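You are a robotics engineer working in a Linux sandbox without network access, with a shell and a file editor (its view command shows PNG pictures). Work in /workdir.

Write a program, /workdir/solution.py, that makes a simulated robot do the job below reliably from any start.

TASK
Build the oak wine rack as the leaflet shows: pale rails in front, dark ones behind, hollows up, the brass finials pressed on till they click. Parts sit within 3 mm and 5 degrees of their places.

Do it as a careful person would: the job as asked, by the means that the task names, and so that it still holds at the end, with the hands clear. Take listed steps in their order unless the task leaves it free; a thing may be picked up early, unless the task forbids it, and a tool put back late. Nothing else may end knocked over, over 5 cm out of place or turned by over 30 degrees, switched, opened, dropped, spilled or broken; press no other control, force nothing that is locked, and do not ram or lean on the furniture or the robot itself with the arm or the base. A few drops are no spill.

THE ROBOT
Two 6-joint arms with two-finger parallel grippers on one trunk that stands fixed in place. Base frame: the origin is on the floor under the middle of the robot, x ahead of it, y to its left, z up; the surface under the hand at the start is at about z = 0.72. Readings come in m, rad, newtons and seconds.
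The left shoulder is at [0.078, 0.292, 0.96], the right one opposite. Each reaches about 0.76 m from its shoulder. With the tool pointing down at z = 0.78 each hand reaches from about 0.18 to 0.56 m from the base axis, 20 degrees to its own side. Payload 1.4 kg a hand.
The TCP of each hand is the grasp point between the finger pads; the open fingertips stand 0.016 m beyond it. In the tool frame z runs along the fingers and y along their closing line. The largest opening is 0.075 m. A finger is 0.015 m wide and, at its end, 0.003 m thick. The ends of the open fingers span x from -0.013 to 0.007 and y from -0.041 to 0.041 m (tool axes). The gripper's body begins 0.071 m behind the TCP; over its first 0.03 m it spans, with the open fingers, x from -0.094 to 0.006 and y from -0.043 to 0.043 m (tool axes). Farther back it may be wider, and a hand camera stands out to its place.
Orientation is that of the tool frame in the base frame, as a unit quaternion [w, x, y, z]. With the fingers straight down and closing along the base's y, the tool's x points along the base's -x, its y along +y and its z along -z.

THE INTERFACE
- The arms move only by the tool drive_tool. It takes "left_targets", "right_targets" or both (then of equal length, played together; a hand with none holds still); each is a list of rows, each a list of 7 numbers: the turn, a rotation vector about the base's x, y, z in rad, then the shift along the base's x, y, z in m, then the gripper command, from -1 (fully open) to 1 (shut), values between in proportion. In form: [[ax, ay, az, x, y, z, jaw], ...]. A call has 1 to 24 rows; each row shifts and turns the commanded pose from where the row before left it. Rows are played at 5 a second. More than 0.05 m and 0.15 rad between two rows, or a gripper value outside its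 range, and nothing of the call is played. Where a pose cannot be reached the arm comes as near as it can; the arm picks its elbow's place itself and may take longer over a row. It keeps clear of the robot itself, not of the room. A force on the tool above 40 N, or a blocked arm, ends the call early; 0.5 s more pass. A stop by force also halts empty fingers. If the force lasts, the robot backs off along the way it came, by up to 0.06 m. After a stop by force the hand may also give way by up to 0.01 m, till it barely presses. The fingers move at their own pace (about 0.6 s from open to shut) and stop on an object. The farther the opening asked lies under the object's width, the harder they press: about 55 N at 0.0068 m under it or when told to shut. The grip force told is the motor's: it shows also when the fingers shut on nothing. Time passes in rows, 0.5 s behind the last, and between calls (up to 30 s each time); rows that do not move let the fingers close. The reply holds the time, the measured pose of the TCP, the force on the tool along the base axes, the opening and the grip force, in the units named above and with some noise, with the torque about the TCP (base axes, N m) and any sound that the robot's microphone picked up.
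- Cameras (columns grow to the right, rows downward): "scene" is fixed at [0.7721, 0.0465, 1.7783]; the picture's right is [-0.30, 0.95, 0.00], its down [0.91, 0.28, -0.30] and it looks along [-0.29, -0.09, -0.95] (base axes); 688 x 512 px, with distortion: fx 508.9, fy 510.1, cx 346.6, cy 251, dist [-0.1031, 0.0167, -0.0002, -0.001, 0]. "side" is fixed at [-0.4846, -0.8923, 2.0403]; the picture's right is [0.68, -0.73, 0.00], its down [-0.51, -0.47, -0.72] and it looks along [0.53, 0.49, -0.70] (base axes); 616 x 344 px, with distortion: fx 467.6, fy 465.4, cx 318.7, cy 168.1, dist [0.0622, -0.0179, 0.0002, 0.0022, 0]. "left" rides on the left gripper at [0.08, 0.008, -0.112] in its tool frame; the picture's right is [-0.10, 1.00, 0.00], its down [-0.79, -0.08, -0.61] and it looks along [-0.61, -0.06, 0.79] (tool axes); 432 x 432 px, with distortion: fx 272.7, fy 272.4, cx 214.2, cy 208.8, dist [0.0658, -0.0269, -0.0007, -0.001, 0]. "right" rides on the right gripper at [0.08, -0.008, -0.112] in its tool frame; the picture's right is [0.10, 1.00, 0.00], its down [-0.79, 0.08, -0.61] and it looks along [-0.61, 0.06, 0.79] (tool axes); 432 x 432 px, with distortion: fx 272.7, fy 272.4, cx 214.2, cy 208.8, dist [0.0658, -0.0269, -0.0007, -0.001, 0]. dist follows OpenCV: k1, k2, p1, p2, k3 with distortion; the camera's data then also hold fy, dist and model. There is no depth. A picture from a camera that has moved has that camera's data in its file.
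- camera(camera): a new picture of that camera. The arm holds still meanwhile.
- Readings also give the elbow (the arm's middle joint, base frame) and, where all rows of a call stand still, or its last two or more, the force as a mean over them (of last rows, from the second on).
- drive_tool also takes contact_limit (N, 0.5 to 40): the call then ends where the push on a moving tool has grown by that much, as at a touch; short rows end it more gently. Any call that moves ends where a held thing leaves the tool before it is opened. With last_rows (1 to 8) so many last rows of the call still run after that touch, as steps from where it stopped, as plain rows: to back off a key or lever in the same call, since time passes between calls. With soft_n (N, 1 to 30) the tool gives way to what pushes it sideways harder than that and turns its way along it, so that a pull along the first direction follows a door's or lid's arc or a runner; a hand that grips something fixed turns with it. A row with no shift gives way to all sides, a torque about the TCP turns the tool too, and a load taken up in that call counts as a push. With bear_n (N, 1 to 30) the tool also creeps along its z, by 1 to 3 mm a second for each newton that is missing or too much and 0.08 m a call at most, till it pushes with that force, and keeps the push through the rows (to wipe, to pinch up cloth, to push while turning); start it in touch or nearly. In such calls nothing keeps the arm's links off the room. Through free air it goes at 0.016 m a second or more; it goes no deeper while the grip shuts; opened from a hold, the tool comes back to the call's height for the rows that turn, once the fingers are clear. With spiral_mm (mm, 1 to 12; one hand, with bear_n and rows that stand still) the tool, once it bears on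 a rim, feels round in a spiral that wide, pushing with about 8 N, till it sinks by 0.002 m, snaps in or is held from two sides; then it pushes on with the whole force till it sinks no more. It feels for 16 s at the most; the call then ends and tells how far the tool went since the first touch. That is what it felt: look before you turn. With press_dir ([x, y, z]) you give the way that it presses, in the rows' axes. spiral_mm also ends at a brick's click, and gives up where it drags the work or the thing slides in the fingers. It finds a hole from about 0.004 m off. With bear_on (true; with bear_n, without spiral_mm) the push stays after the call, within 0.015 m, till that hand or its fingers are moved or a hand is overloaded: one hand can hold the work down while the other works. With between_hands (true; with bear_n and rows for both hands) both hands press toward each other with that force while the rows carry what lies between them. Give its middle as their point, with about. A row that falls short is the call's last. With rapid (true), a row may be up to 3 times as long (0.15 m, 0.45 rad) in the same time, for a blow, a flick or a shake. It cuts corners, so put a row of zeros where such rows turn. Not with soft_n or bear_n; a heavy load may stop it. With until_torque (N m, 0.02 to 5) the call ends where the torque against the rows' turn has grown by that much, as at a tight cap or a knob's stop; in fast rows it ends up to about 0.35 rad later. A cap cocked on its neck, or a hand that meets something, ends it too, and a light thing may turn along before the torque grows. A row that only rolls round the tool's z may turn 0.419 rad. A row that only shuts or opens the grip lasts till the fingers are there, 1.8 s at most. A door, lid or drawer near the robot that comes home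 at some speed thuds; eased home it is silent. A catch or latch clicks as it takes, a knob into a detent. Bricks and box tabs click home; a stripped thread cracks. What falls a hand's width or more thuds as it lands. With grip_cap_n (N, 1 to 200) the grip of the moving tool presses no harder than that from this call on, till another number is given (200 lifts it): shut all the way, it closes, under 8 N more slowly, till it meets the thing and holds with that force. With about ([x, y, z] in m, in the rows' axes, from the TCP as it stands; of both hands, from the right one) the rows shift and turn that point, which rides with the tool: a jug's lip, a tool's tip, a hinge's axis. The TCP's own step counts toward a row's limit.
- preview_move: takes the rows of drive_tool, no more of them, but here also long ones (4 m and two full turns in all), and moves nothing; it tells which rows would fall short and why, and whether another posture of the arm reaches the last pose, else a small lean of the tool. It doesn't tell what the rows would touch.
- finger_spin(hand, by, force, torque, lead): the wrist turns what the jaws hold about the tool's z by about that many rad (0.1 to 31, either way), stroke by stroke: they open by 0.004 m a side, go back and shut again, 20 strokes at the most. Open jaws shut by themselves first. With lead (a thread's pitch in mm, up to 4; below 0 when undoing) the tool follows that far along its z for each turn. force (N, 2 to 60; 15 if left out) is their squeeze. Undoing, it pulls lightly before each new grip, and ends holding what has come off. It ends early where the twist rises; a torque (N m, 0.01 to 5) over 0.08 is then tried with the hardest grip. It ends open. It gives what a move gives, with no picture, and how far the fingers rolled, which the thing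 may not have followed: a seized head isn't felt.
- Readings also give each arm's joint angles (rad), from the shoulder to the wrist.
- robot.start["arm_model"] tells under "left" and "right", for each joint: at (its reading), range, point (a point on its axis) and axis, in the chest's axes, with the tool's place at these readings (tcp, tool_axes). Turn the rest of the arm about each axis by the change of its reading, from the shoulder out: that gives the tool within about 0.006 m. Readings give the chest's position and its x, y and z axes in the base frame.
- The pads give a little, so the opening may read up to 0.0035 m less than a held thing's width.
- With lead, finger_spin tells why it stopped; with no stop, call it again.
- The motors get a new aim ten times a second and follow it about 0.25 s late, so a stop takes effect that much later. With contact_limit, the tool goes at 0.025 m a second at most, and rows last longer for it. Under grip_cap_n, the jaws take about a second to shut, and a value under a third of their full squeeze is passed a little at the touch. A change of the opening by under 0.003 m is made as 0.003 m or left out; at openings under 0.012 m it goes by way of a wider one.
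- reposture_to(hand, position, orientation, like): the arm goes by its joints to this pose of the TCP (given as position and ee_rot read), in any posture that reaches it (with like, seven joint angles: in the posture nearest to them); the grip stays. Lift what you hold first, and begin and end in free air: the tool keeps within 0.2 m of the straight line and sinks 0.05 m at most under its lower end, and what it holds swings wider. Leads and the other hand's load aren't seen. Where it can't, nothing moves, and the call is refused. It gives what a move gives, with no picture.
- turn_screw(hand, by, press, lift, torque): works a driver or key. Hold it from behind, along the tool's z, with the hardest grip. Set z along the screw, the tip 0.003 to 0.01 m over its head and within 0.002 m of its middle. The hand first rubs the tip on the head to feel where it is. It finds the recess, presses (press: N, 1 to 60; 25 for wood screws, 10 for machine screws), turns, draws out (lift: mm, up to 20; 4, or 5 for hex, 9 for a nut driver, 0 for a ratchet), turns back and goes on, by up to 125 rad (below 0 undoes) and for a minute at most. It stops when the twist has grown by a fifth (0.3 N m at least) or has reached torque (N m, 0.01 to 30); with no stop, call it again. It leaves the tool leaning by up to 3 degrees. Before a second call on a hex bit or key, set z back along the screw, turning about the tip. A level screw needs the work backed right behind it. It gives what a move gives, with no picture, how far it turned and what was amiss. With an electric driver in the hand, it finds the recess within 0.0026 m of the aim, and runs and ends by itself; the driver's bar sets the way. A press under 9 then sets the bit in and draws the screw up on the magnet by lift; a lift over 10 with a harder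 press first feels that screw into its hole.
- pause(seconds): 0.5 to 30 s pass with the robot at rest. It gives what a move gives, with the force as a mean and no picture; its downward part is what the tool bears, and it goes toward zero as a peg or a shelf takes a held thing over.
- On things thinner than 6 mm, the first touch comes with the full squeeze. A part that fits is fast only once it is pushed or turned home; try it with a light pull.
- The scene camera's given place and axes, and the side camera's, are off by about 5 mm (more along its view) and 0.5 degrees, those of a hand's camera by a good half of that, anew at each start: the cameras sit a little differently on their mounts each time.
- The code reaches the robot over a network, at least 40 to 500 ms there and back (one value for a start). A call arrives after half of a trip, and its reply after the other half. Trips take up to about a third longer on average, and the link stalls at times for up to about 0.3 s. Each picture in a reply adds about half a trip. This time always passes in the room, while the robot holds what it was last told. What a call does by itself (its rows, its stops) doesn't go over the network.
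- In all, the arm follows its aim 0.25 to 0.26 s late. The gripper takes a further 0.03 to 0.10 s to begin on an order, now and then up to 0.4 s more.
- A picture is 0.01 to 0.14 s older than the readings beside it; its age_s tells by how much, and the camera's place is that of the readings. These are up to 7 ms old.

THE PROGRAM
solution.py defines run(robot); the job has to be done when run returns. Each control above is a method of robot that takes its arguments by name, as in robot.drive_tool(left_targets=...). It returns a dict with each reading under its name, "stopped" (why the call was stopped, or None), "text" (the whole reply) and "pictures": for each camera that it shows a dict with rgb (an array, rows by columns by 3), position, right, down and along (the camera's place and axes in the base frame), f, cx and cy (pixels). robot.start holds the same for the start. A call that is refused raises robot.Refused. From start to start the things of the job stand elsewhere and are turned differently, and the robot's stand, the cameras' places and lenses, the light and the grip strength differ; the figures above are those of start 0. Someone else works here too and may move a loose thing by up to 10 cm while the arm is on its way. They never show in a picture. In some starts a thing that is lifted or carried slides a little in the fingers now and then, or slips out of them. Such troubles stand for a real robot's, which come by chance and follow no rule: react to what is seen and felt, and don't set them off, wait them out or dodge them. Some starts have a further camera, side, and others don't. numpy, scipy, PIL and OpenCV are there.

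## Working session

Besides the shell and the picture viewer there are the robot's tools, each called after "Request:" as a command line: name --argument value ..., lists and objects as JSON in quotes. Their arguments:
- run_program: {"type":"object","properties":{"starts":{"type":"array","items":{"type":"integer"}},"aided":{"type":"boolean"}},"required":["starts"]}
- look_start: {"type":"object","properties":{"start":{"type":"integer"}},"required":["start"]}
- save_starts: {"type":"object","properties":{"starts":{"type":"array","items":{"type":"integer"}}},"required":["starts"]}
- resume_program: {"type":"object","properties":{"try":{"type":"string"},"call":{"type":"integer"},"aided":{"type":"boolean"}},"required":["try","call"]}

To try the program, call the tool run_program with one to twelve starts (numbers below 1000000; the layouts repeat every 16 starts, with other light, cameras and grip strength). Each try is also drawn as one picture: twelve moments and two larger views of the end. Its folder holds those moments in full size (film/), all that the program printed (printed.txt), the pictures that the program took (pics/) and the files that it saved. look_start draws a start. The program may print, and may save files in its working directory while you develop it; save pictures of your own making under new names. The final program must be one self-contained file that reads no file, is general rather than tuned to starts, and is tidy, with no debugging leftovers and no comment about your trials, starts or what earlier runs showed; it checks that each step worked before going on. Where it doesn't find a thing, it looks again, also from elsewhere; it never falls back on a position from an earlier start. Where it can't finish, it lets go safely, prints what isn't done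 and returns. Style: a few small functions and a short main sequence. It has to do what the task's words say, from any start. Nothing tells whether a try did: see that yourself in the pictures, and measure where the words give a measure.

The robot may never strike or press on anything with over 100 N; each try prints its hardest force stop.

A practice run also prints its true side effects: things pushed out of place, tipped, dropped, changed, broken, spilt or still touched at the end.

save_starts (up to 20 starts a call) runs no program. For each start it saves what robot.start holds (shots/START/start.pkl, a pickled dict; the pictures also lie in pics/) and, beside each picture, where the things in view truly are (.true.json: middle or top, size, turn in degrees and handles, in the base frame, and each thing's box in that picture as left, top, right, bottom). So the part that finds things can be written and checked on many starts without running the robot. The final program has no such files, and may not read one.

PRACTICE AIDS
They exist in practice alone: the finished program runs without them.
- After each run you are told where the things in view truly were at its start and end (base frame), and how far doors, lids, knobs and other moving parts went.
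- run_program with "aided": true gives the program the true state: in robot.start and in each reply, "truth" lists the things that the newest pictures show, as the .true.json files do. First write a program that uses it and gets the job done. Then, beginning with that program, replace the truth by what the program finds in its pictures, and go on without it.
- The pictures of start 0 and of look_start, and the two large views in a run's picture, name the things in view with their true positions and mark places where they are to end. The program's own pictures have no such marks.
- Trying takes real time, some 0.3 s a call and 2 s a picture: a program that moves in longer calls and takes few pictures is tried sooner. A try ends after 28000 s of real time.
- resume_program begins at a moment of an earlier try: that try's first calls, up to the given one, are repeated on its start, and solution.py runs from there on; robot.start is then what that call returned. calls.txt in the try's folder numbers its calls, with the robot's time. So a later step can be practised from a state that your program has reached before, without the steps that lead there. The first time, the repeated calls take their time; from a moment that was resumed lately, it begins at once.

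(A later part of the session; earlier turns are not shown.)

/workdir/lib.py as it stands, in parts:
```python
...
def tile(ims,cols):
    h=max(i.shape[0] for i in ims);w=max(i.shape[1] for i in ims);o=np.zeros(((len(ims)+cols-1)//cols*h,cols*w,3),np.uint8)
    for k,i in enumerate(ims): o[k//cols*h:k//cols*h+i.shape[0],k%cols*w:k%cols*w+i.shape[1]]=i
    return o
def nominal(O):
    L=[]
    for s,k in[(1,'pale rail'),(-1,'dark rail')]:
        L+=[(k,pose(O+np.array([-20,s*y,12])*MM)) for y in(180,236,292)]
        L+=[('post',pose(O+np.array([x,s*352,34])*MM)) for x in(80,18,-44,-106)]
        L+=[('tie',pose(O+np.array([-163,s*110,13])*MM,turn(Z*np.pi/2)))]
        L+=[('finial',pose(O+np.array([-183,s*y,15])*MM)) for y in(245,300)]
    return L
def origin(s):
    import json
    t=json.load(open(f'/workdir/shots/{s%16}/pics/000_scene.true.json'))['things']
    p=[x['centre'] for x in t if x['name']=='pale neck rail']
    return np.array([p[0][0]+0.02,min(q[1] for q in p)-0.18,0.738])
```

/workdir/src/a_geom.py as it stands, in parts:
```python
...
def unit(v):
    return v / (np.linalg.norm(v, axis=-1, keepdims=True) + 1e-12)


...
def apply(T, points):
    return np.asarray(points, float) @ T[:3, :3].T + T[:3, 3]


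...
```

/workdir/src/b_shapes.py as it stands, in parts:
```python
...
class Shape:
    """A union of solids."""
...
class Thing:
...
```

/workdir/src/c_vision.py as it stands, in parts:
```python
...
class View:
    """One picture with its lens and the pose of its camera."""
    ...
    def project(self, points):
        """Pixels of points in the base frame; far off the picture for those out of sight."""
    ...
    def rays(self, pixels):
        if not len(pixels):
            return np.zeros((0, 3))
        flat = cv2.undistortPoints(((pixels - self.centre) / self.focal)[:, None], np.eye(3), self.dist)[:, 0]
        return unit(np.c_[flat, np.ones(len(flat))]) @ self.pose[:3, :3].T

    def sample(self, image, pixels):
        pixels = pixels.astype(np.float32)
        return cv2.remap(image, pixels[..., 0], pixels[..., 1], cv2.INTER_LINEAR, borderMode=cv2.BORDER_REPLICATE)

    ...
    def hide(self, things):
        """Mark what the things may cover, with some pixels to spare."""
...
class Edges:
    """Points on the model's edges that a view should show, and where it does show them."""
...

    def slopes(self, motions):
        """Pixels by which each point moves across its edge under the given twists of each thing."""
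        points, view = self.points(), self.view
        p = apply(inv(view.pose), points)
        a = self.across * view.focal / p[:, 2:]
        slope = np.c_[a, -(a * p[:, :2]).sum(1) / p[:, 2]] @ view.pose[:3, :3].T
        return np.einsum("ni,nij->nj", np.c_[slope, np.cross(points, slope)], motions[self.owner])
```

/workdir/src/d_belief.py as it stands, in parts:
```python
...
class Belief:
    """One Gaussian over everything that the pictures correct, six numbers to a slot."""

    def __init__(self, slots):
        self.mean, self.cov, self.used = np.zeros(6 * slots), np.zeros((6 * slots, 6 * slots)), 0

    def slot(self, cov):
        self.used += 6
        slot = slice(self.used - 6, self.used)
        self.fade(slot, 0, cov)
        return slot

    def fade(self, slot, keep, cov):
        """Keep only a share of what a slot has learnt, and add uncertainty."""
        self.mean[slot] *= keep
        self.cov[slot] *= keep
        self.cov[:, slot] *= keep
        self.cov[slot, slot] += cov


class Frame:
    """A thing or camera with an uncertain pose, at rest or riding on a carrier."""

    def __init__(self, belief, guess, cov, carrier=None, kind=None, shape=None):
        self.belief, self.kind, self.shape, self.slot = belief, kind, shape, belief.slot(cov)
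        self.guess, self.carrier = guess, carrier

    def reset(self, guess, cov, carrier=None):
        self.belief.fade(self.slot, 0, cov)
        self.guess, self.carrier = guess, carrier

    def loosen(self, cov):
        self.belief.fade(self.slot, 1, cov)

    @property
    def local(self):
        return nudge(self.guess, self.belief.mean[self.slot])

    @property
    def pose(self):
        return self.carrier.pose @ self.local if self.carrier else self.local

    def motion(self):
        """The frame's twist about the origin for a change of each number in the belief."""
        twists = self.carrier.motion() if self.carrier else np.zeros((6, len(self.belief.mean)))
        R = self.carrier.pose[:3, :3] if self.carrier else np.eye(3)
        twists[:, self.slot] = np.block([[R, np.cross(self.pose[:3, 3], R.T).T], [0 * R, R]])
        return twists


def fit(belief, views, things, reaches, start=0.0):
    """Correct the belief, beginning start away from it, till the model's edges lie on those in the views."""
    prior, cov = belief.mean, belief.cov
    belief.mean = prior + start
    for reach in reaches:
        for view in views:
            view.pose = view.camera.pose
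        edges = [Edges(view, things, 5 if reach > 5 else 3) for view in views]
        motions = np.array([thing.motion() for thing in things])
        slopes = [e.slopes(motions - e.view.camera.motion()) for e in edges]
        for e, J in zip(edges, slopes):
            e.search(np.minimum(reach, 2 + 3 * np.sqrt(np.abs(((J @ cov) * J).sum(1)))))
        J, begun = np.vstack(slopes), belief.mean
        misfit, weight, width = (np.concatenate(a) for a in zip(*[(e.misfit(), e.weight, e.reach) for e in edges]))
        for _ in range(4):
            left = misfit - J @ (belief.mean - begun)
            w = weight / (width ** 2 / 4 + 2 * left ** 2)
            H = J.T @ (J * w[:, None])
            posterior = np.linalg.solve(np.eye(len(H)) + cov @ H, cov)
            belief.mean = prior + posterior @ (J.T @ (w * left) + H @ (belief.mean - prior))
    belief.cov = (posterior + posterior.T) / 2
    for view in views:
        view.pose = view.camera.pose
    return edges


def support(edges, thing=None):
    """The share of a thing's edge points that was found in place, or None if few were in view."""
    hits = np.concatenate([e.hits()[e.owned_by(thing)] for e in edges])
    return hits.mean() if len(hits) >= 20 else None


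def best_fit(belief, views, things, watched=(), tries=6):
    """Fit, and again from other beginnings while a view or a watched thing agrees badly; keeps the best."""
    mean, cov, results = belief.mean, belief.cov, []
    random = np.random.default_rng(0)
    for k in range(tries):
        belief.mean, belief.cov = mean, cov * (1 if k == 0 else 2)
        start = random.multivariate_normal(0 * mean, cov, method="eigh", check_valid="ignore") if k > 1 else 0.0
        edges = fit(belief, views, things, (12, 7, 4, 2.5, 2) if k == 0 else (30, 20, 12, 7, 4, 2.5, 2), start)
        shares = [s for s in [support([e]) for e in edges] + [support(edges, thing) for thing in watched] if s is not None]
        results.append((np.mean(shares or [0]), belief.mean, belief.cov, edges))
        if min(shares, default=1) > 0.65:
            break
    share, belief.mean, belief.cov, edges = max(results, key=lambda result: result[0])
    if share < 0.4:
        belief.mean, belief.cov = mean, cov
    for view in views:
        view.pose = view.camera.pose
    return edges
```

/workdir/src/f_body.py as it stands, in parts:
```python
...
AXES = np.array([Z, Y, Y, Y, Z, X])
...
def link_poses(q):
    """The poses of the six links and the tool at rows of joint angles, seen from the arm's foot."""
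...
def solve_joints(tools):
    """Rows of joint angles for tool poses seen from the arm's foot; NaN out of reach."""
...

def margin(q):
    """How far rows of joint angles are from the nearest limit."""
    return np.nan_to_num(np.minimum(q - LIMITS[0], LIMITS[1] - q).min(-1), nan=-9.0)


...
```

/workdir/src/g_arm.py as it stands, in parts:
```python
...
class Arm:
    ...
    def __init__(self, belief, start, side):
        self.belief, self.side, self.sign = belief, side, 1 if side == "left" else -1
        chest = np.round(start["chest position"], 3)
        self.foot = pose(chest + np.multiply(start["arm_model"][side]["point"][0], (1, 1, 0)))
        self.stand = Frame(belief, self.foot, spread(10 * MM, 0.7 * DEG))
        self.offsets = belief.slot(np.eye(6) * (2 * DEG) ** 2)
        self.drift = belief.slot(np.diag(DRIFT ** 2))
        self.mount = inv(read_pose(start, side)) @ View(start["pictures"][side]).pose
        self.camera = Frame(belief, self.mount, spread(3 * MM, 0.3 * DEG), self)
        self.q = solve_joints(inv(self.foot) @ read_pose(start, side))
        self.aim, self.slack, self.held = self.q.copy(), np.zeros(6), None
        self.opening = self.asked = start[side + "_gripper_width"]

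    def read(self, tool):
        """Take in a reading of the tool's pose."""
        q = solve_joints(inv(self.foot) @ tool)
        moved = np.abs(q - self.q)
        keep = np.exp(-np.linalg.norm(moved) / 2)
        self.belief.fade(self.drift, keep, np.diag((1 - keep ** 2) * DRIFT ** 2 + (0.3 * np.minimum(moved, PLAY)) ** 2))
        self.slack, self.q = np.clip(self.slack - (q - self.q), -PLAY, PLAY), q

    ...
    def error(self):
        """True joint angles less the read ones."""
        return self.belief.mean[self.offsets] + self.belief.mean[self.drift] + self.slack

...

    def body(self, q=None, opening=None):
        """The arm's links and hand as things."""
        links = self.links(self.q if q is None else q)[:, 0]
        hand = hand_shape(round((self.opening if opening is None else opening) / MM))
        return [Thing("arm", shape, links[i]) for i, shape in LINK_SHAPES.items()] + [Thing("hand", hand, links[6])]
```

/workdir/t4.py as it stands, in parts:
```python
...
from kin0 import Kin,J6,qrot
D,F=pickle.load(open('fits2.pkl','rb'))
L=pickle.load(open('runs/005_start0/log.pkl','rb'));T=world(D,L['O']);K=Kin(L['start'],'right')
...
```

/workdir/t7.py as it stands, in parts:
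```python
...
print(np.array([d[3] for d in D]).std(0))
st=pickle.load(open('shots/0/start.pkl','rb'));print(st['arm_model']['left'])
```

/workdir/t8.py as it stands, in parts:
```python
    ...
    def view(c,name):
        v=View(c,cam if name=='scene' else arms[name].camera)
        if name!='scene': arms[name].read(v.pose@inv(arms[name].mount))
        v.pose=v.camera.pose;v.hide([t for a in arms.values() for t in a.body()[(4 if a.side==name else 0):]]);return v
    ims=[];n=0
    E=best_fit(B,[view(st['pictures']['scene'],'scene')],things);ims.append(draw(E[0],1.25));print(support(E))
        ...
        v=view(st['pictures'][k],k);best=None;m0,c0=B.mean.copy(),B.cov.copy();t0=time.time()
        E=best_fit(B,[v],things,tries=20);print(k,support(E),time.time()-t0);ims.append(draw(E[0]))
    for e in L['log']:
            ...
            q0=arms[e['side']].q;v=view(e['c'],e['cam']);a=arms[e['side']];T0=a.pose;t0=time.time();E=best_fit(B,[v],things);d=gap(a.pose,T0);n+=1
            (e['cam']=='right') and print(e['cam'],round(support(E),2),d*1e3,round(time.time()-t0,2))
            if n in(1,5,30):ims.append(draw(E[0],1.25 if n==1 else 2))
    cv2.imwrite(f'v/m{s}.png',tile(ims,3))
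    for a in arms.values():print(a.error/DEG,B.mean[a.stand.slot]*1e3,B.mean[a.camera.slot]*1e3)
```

View /workdir/v/m0.png

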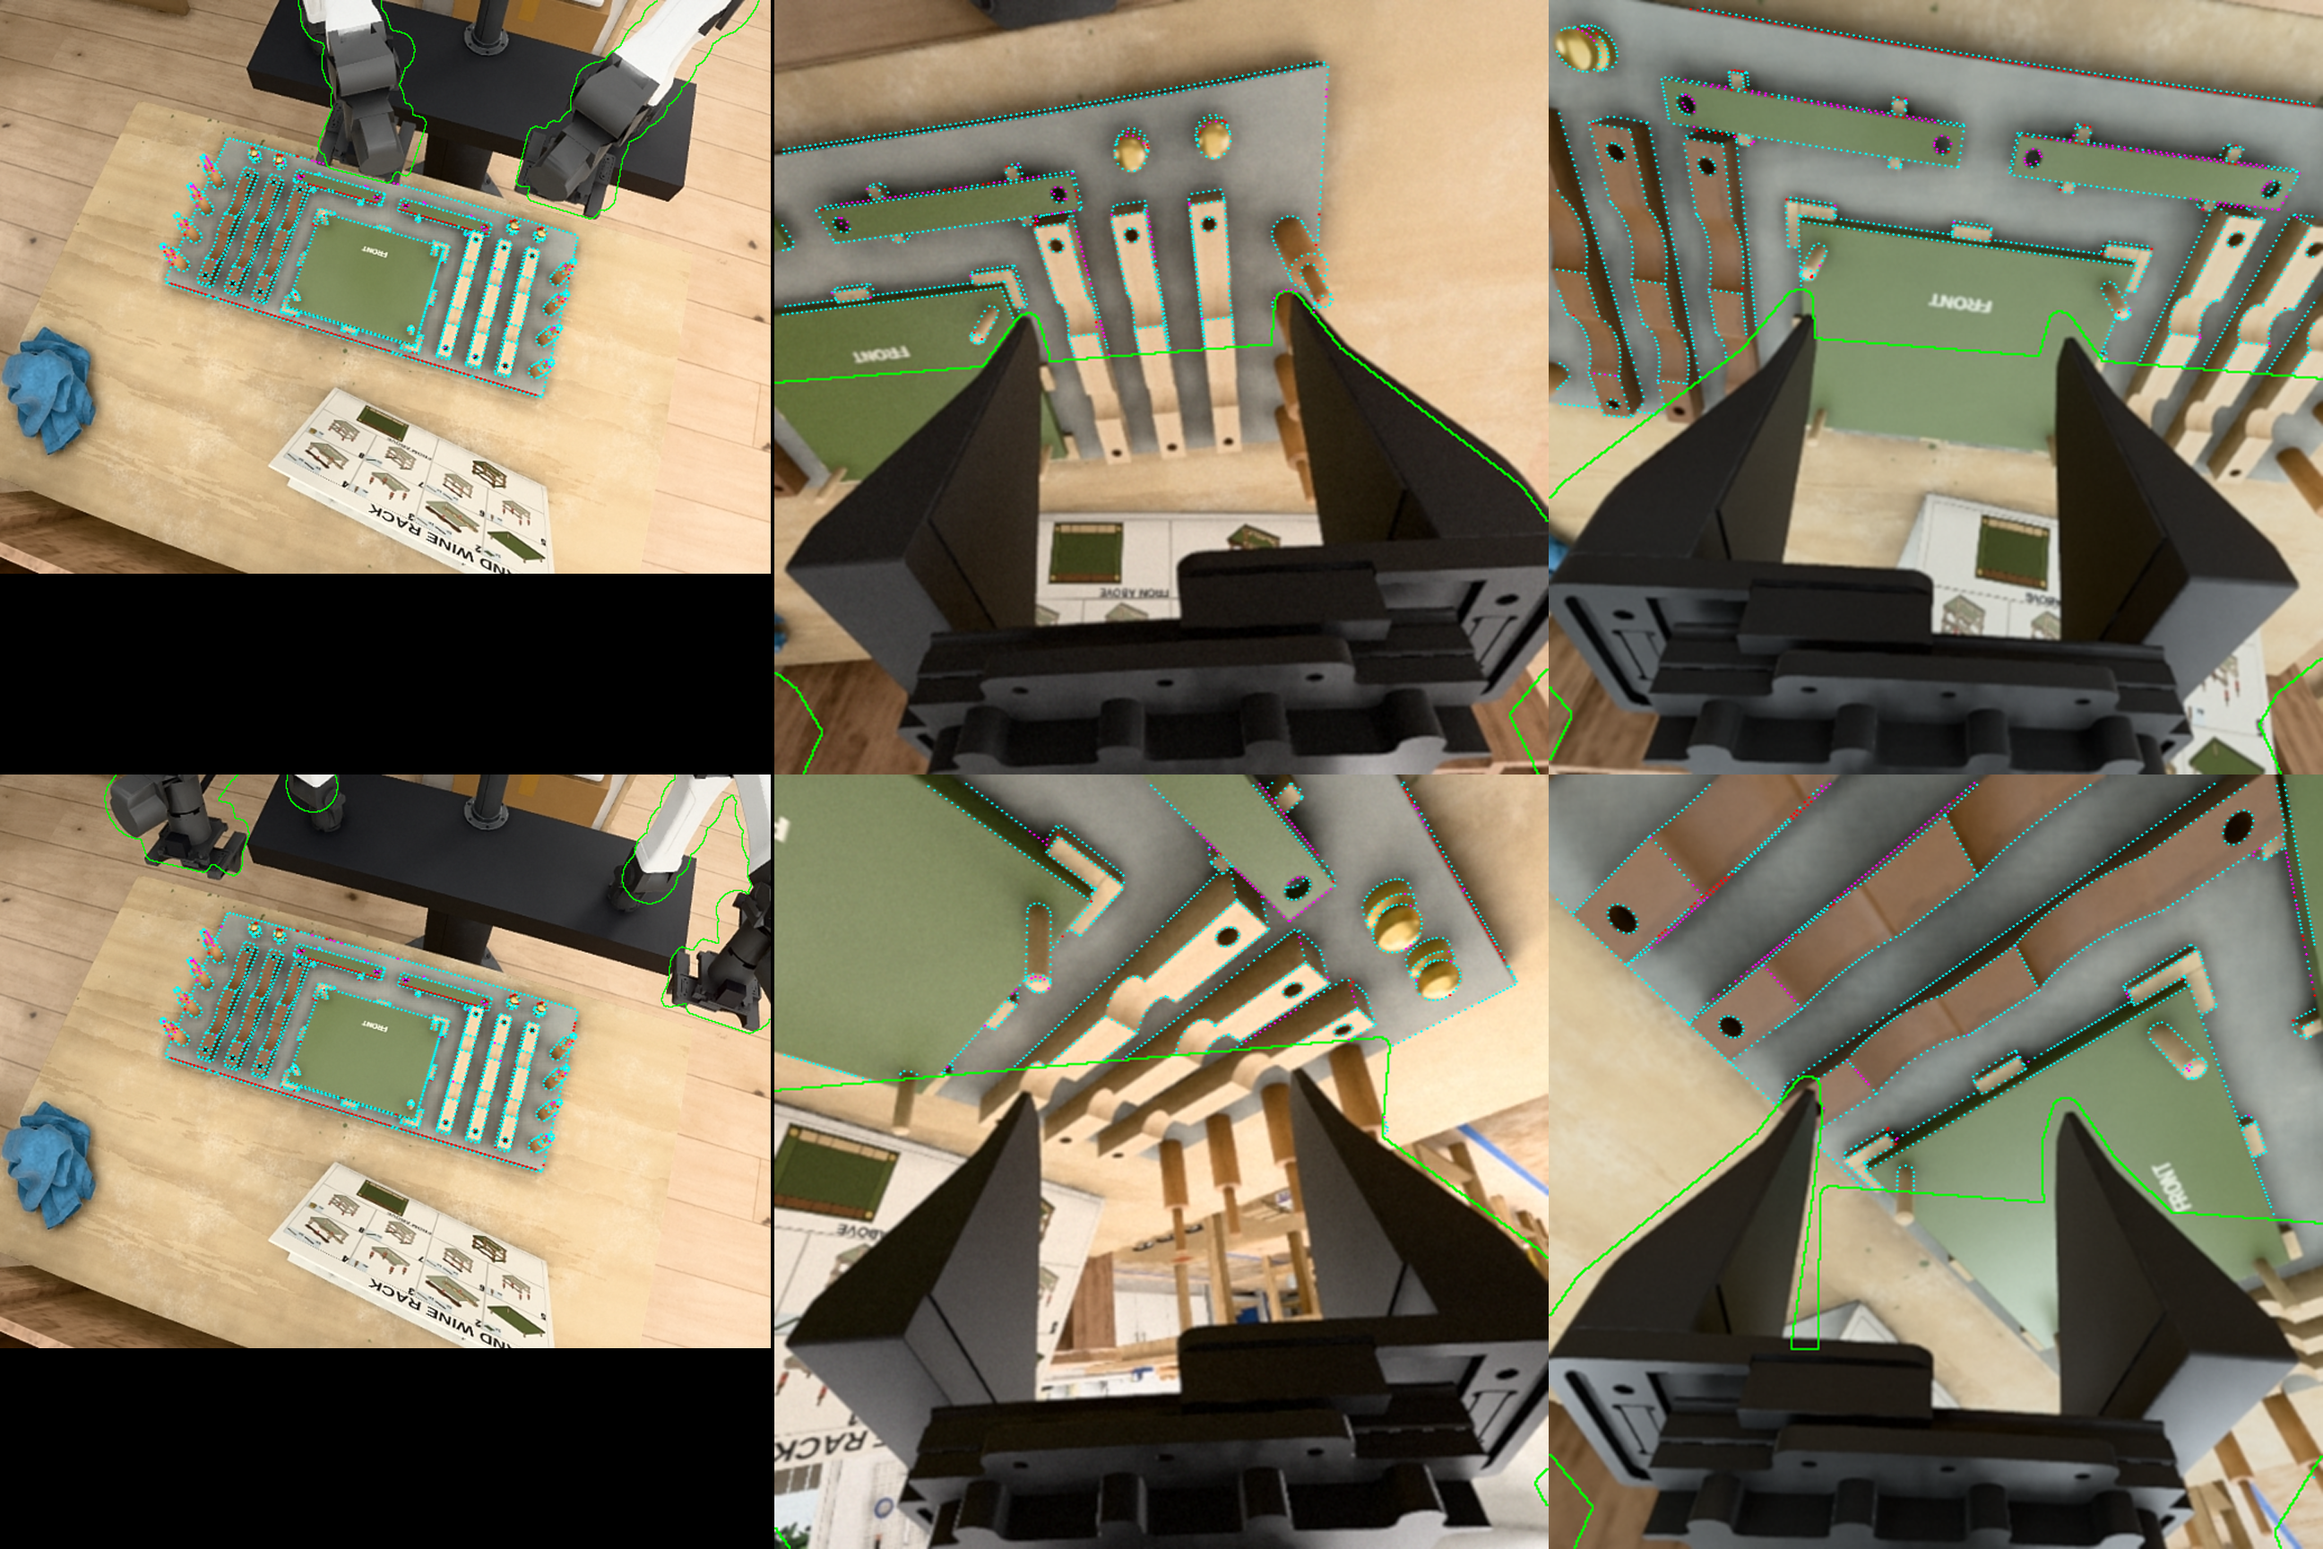

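```bash
cd /workdir && export OMP_NUM_THREADS=1 && python - <<'E'
p='/workdir/src/c_vision.py';s=open(p).read()
i=s.index('    def slopes(self')
s=s[:i]+'''    def slopes(self, motions, direction):
        """Pixels by which each point moves in its direction as each number in the belief changes."""
        points, view = self.points(), self.view
        p = apply(inv(view.pose), points)
        a = direction * view.focal / p[:, 2:]
        slope = np.c_[a, -(a * p[:, :2]).sum(1) / p[:, 2]] @ view.pose[:3, :3].T
        relative = motions - view.camera.motion()
        return np.einsum("ni,nij->nj", np.c_[slope, np.cross(points, slope)], relative[self.owner])

    def votes(self, motions, steps, blur):
        """How much contrast the edges would lie on after each of these steps of the belief."""
        if not len(self.owner):
            return np.zeros(len(steps))
        shifts = np.stack([self.slopes(motions, axis) @ steps.T for axis in np.eye(2)], -1)
        pixels, side = self.view.project(self.points())[:, None] + shifts, 1.2 * blur * self.across[:, None]
        image = cv2.GaussianBlur(self.view.features, (0, 0), blur)
        step = self.view.sample(image, pixels + side) - self.view.sample(image, pixels - side)
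        rise = np.einsum("nkc,nc->nk", step, unit(self.contrast))
        return np.clip(rise * np.abs(rise) / (np.linalg.norm(step, axis=2) + 1) / 20, -0.5, 1).sum(0)
'''
open(p,'w').write(s)
p='/workdir/src/d_belief.py';s=open(p).read()
s=s.replace("e.slopes(motions - e.view.camera.motion())","e.slopes(motions, e.across)")
i=s.index('def best_fit(')
s=s[:i]+'''def rough_step(belief, views, things, random):
    """A step of the belief, within its uncertainty, that brings the model near the edges in the views."""
    edges, motions = [Edges(view, things, 10) for view in views], np.array([thing.motion() for thing in things])
    values, vectors = np.linalg.eigh(belief.cov)
    steps = np.zeros((1, len(values)))
    for size, blur in ((1, 5), (0.4, 3.5), (0.2, 2.5)):
        noise = (random.normal(size=(800, len(values))) * np.sqrt(np.abs(values))) @ vectors.T
        steps = np.vstack([steps, steps[np.arange(800) % len(steps)] + size * noise])
        steps = steps[np.argsort(-sum(e.votes(motions, steps, blur) for e in edges))[:8]]
    return steps[0]


def best_fit(belief, views, things, watched=(), tries=4):
    """Fit, and again from further off while a view or a watched thing agrees badly; keeps the best."""
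    mean, cov, results = belief.mean, belief.cov, []
    random = np.random.default_rng(0)
    for k in range(tries):
        belief.mean, belief.cov = mean, cov * (1 + k)
        for view in views:
            view.pose = view.camera.pose
        edges = fit(belief, views, things, (12, 7, 4, 2.5, 2), rough_step(belief, views, things, random) if k else 0.0)
        shares = [s for s in [support([e]) for e in edges] + [support(edges, thing) for thing in watched] if s is not None]
        results.append((np.mean(shares or [0]), belief.mean, belief.cov, edges))
        if min(shares, default=1) > 0.7:
            break
    _, belief.mean, belief.cov, edges = max(results, key=lambda result: result[0])
    if min((s for e in edges if (s := support([e])) is not None), default=0) < 0.55:
        belief.mean, belief.cov = mean, cov
    for view in views:
        view.pose = view.camera.pose
    return edges
'''
open(p,'w').write(s)
p='/workdir/src/g_arm.py';s=open(p).read()
s=s.replace('''        self.drift = belief''','''        self.sag = belief.slot(np.diag(SAG ** 2))
        self.drift = belief''')
i=s.index('    @property\n    def error');j=s.index('    def body')
s=s[:i]+'''    def error(self, q):
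        """True joint angles less the read ones."""
        mean = self.belief.mean
        return mean[self.offsets] + mean[self.sag] * gravity(q) + mean[self.drift] + self.slack

    def links(self, q):
        """True poses of the links and the tool at rows of read joint angles."""
        return self.stand.pose @ link_poses(q + self.error(q))

    @property
    def pose(self):
        return self.links(self.q)[6, 0]

    def joints_for(self, tools):
        """The readings at which the tool truly has these poses."""
        q = solve_joints(inv(self.stand.pose) @ tools)
        return q - self.error(q - self.error(q))

    def motion(self):
        twists, links = self.stand.motion(), self.links(self.q)[:6, 0]
        axes = np.einsum("nij,nj->ni", links[:, :3, :3], AXES)
        twists[:, self.offsets] = twists[:, self.drift] = np.c_[np.cross(links[:, :3, 3], axes), axes].T
        twists[:, self.sag] = twists[:, self.offsets] * gravity(self.q)
        return twists

'''+s[j:]
open(p,'w').write(s)
p='/workdir/src/f_body.py';s=open(p).read()
s=s.replace('''def margin(q):''','''def gravity(q):
    """Roughly the torque of the arm's weight on each joint, in shares of its largest."""
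    upper, fore, pitch = (q[..., 1:k].sum(-1) for k in (2, 3, 4))
    wrist = np.cos(pitch) * (0.5 + 0.5 * np.cos(q[..., 4]))
    elbow = 0.7 * np.cos(fore - 0.24) + 0.3 * wrist
    yaw = -np.sin(pitch) * np.sin(q[..., 4])
    return np.stack([0 * upper, 0.55 * np.sin(upper) + 0.45 * elbow, elbow, wrist, yaw, 0 * upper], -1)


def margin(q):''')
s+="SAG = np.array([0, 1, 1, 1, 0.5, 0]) * DEG\n"
open(p,'w').write(s)
s=open('t8.py').read()
s=s.replace("v.hide([t for a in arms.values() for t in a.body()[(4 if a.side==name else 0):]])","v.hide([t for a in arms.values() for t in (a.body() if a.side!=name else [Thing('',Shape(a.body()[4].shape.solids[:5]),a.pose)])])").replace("tries=20","tries=8")
s=s.replace("(e['cam']=='right') and print(e['cam'],round(support(E),2),d*1e3,round(time.time()-t0,2))","R.append([*d*1e3,support(E),time.time()-t0])").replace("ims=[];n=0","ims=[];n=0;R=[]").replace("a.error/DEG","B.mean[a.offsets]/DEG,B.mean[a.sag]/DEG")
s+="    R=np.array(R);print(R[[1,2,3,21,22,23]]);print(R[7:21].std(0),R[27:].std(0),R[:,6].min())\n"
open('t8.py','w').write(s)
E
python t8.py
```

```text
0.8855036855036855
left 0.8988982501620221 0.2933824062347412
right 0.8340929808568824 1.0151691436767578
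[ 0.27  0.73 -0.35  1.17 -0.53  3.36] [0.   0.3  0.44 0.41 0.27 0.  ] [  3.32  -2.25  -3.37  -2.48 -21.01   1.4 ] [-3.42 -1.21  3.09 -1.17 -3.49  1.75]
[ 0.32  0.92 -0.04  2.61 -0.72 -1.18] [0.   0.31 0.67 0.88 0.47 0.  ] [ 11.9   -1.5   -3.31   4.02 -27.92   2.86] [ 2.79 -2.28  1.6   1.46  1.37  0.44]
[[-0.73  5.42  2.31  4.31 15.48 -3.72  0.95  0.3 ]
 [-1.83 -0.33 -1.74  2.73  0.31 -0.74  0.9   0.29]
 [-1.1   1.24  0.46  4.01  5.77  4.48  0.78  0.35]
 [ 5.15  3.29 -0.61 11.88  3.11  1.72  0.89  0.32]
 [ 0.17  0.57 -1.93  5.28  7.77 -0.35  0.89  0.3 ]
 [ 0.55 -2.4  -0.95 -6.27 -2.1  -0.67  0.88  0.19]]
[0.58 0.81 0.48 1.5  1.17 2.64 0.06 0.04] [1.07 0.49 0.8  1.73 3.71 1.52 0.04 0.05] 0.7583941605839416
0.9066378845116028
left 0.9042272126816381 0.30980658531188965
right 0.9306260575296108 0.2583467960357666
[ 0.11 -0.09 -0.64 -2.32 -0.16 -2.35] [0.   0.45 0.13 0.61 0.4  0.  ] [-13.65   2.28  -1.65  -3.64  -3.91   0.16] [ 0.3   0.23  1.3   0.53 -2.98 -1.02]
[ 0.13  0.33  0.19  5.1  -1.61 -0.29] [ 0.    1.03 -0.97  1.03  0.1   0.  ] [ 16.39   1.05 -10.18  10.85 -24.77   2.64] [-2.99 -1.12  4.75 -5.93 -3.94 -0.32]
[[ -2.58  -4.17  -4.93  -0.57   6.45  -2.66   0.96   0.3 ]
 [ -3.05   0.75  -0.1    2.05  -0.17   0.78   0.85   0.31]
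 [ -1.04   1.32  -0.25   3.66   0.78   3.49   0.79   0.34]
 [  7.61 -12.66  14.27 -28.55 -16.88   4.62   0.87   0.68]
 [  0.79  -0.5   -1.09  -2.95   7.04  -3.68   0.9    0.3 ]
 [  1.75  -0.24  -0.21  -5.28  -0.46   1.72   0.85   0.26]]
[0.43 0.4  0.6  1.8  1.27 1.21 0.05 0.03] [1.34 0.76 1.21 1.89 4.69 2.46 0.05 0.04] 0.7281077770973668
```

```bash
cd /workdir && export OMP_NUM_THREADS=1 && cat > t9.py <<'E'
exec(open('lib.py').read())
st=pickle.load(open('shots/0/start.pkl','rb'))
a,b=View(st['pictures']['scene']),View(st['pictures']['side'])
def tri(p,q):
    A=0;B=0
    for v,x in((a,p),(b,q)):
        d=v.rays(np.array([x],float))[0];M=np.eye(3)-np.outer(d,d);A=A+M;B=B+M@v.pose[:3,3]
    return np.linalg.solve(A,B)*1e3
print(tri((220,58),(352,269.5)),tri((619,162),(161,143)),tri((434,35),(205.5,230)))
for px in[(352,269.5),(297,323),(124.5,171),(161,143)]:
    d=b.rays(np.array([px],float))[0];print((b.pose[:3,3]+d*(0.893-b.pose[2,3])/d[2])*1e3)
D,F=pickle.load(open('fits2.pkl','rb'));out=[];pg=[]
for f in F:
    v=View(f['e']['c']);v.pose=f['pose'];O=origin(f['s'])
    for lst,pts in((out,[T[:3,3] for k,T in nominal(O) if k=='finial']),(pg,[O+np.array([x,y,50])*MM for x,y in PEGS]+[T[:3,3]+Z*0.065 for k,T in nominal(O) if k=='post'])):
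      for p in pts:
        px=v.project(p[None])[0];d=np.linalg.norm(p-v.pose[:3,3]);el=np.degrees(np.arcsin((v.pose[2,3]-p[2])/d))
        if 35<px[0]<395 and 35<px[1]<190 and el<50:
            r=int(272*(0.025 if lst is out else 0.016)/d)+1;u,w=px.astype(int)
            if min(u,w)>=r:
                im=cv2.resize(v.rgb[w-r:w+r,u-r:u+r,::-1],(220,220),interpolation=cv2.INTER_CUBIC);cv2.putText(im,'%d %d'%(d*1e3,el),(3,12),0,.45,(255,0,0));lst.append((d,im))
cv2.imwrite('v/m.png',tile([i for d,i in sorted(out,key=lambda x:x[0])[:6]]+[i for d,i in sorted(pg,key=lambda x:x[0])[:12]],6))
E
python t9.py
```

```text
[ 154.99 -434.54  867.  ] [112.75 467.9  841.57] [-45.8   -1.56 866.62]
[ 140.42 -444.16  893.  ]
[ -83.25 -443.51  893.  ]
[-85.15 396.82 893.  ]
[ 85.   432.19 893.  ]
```

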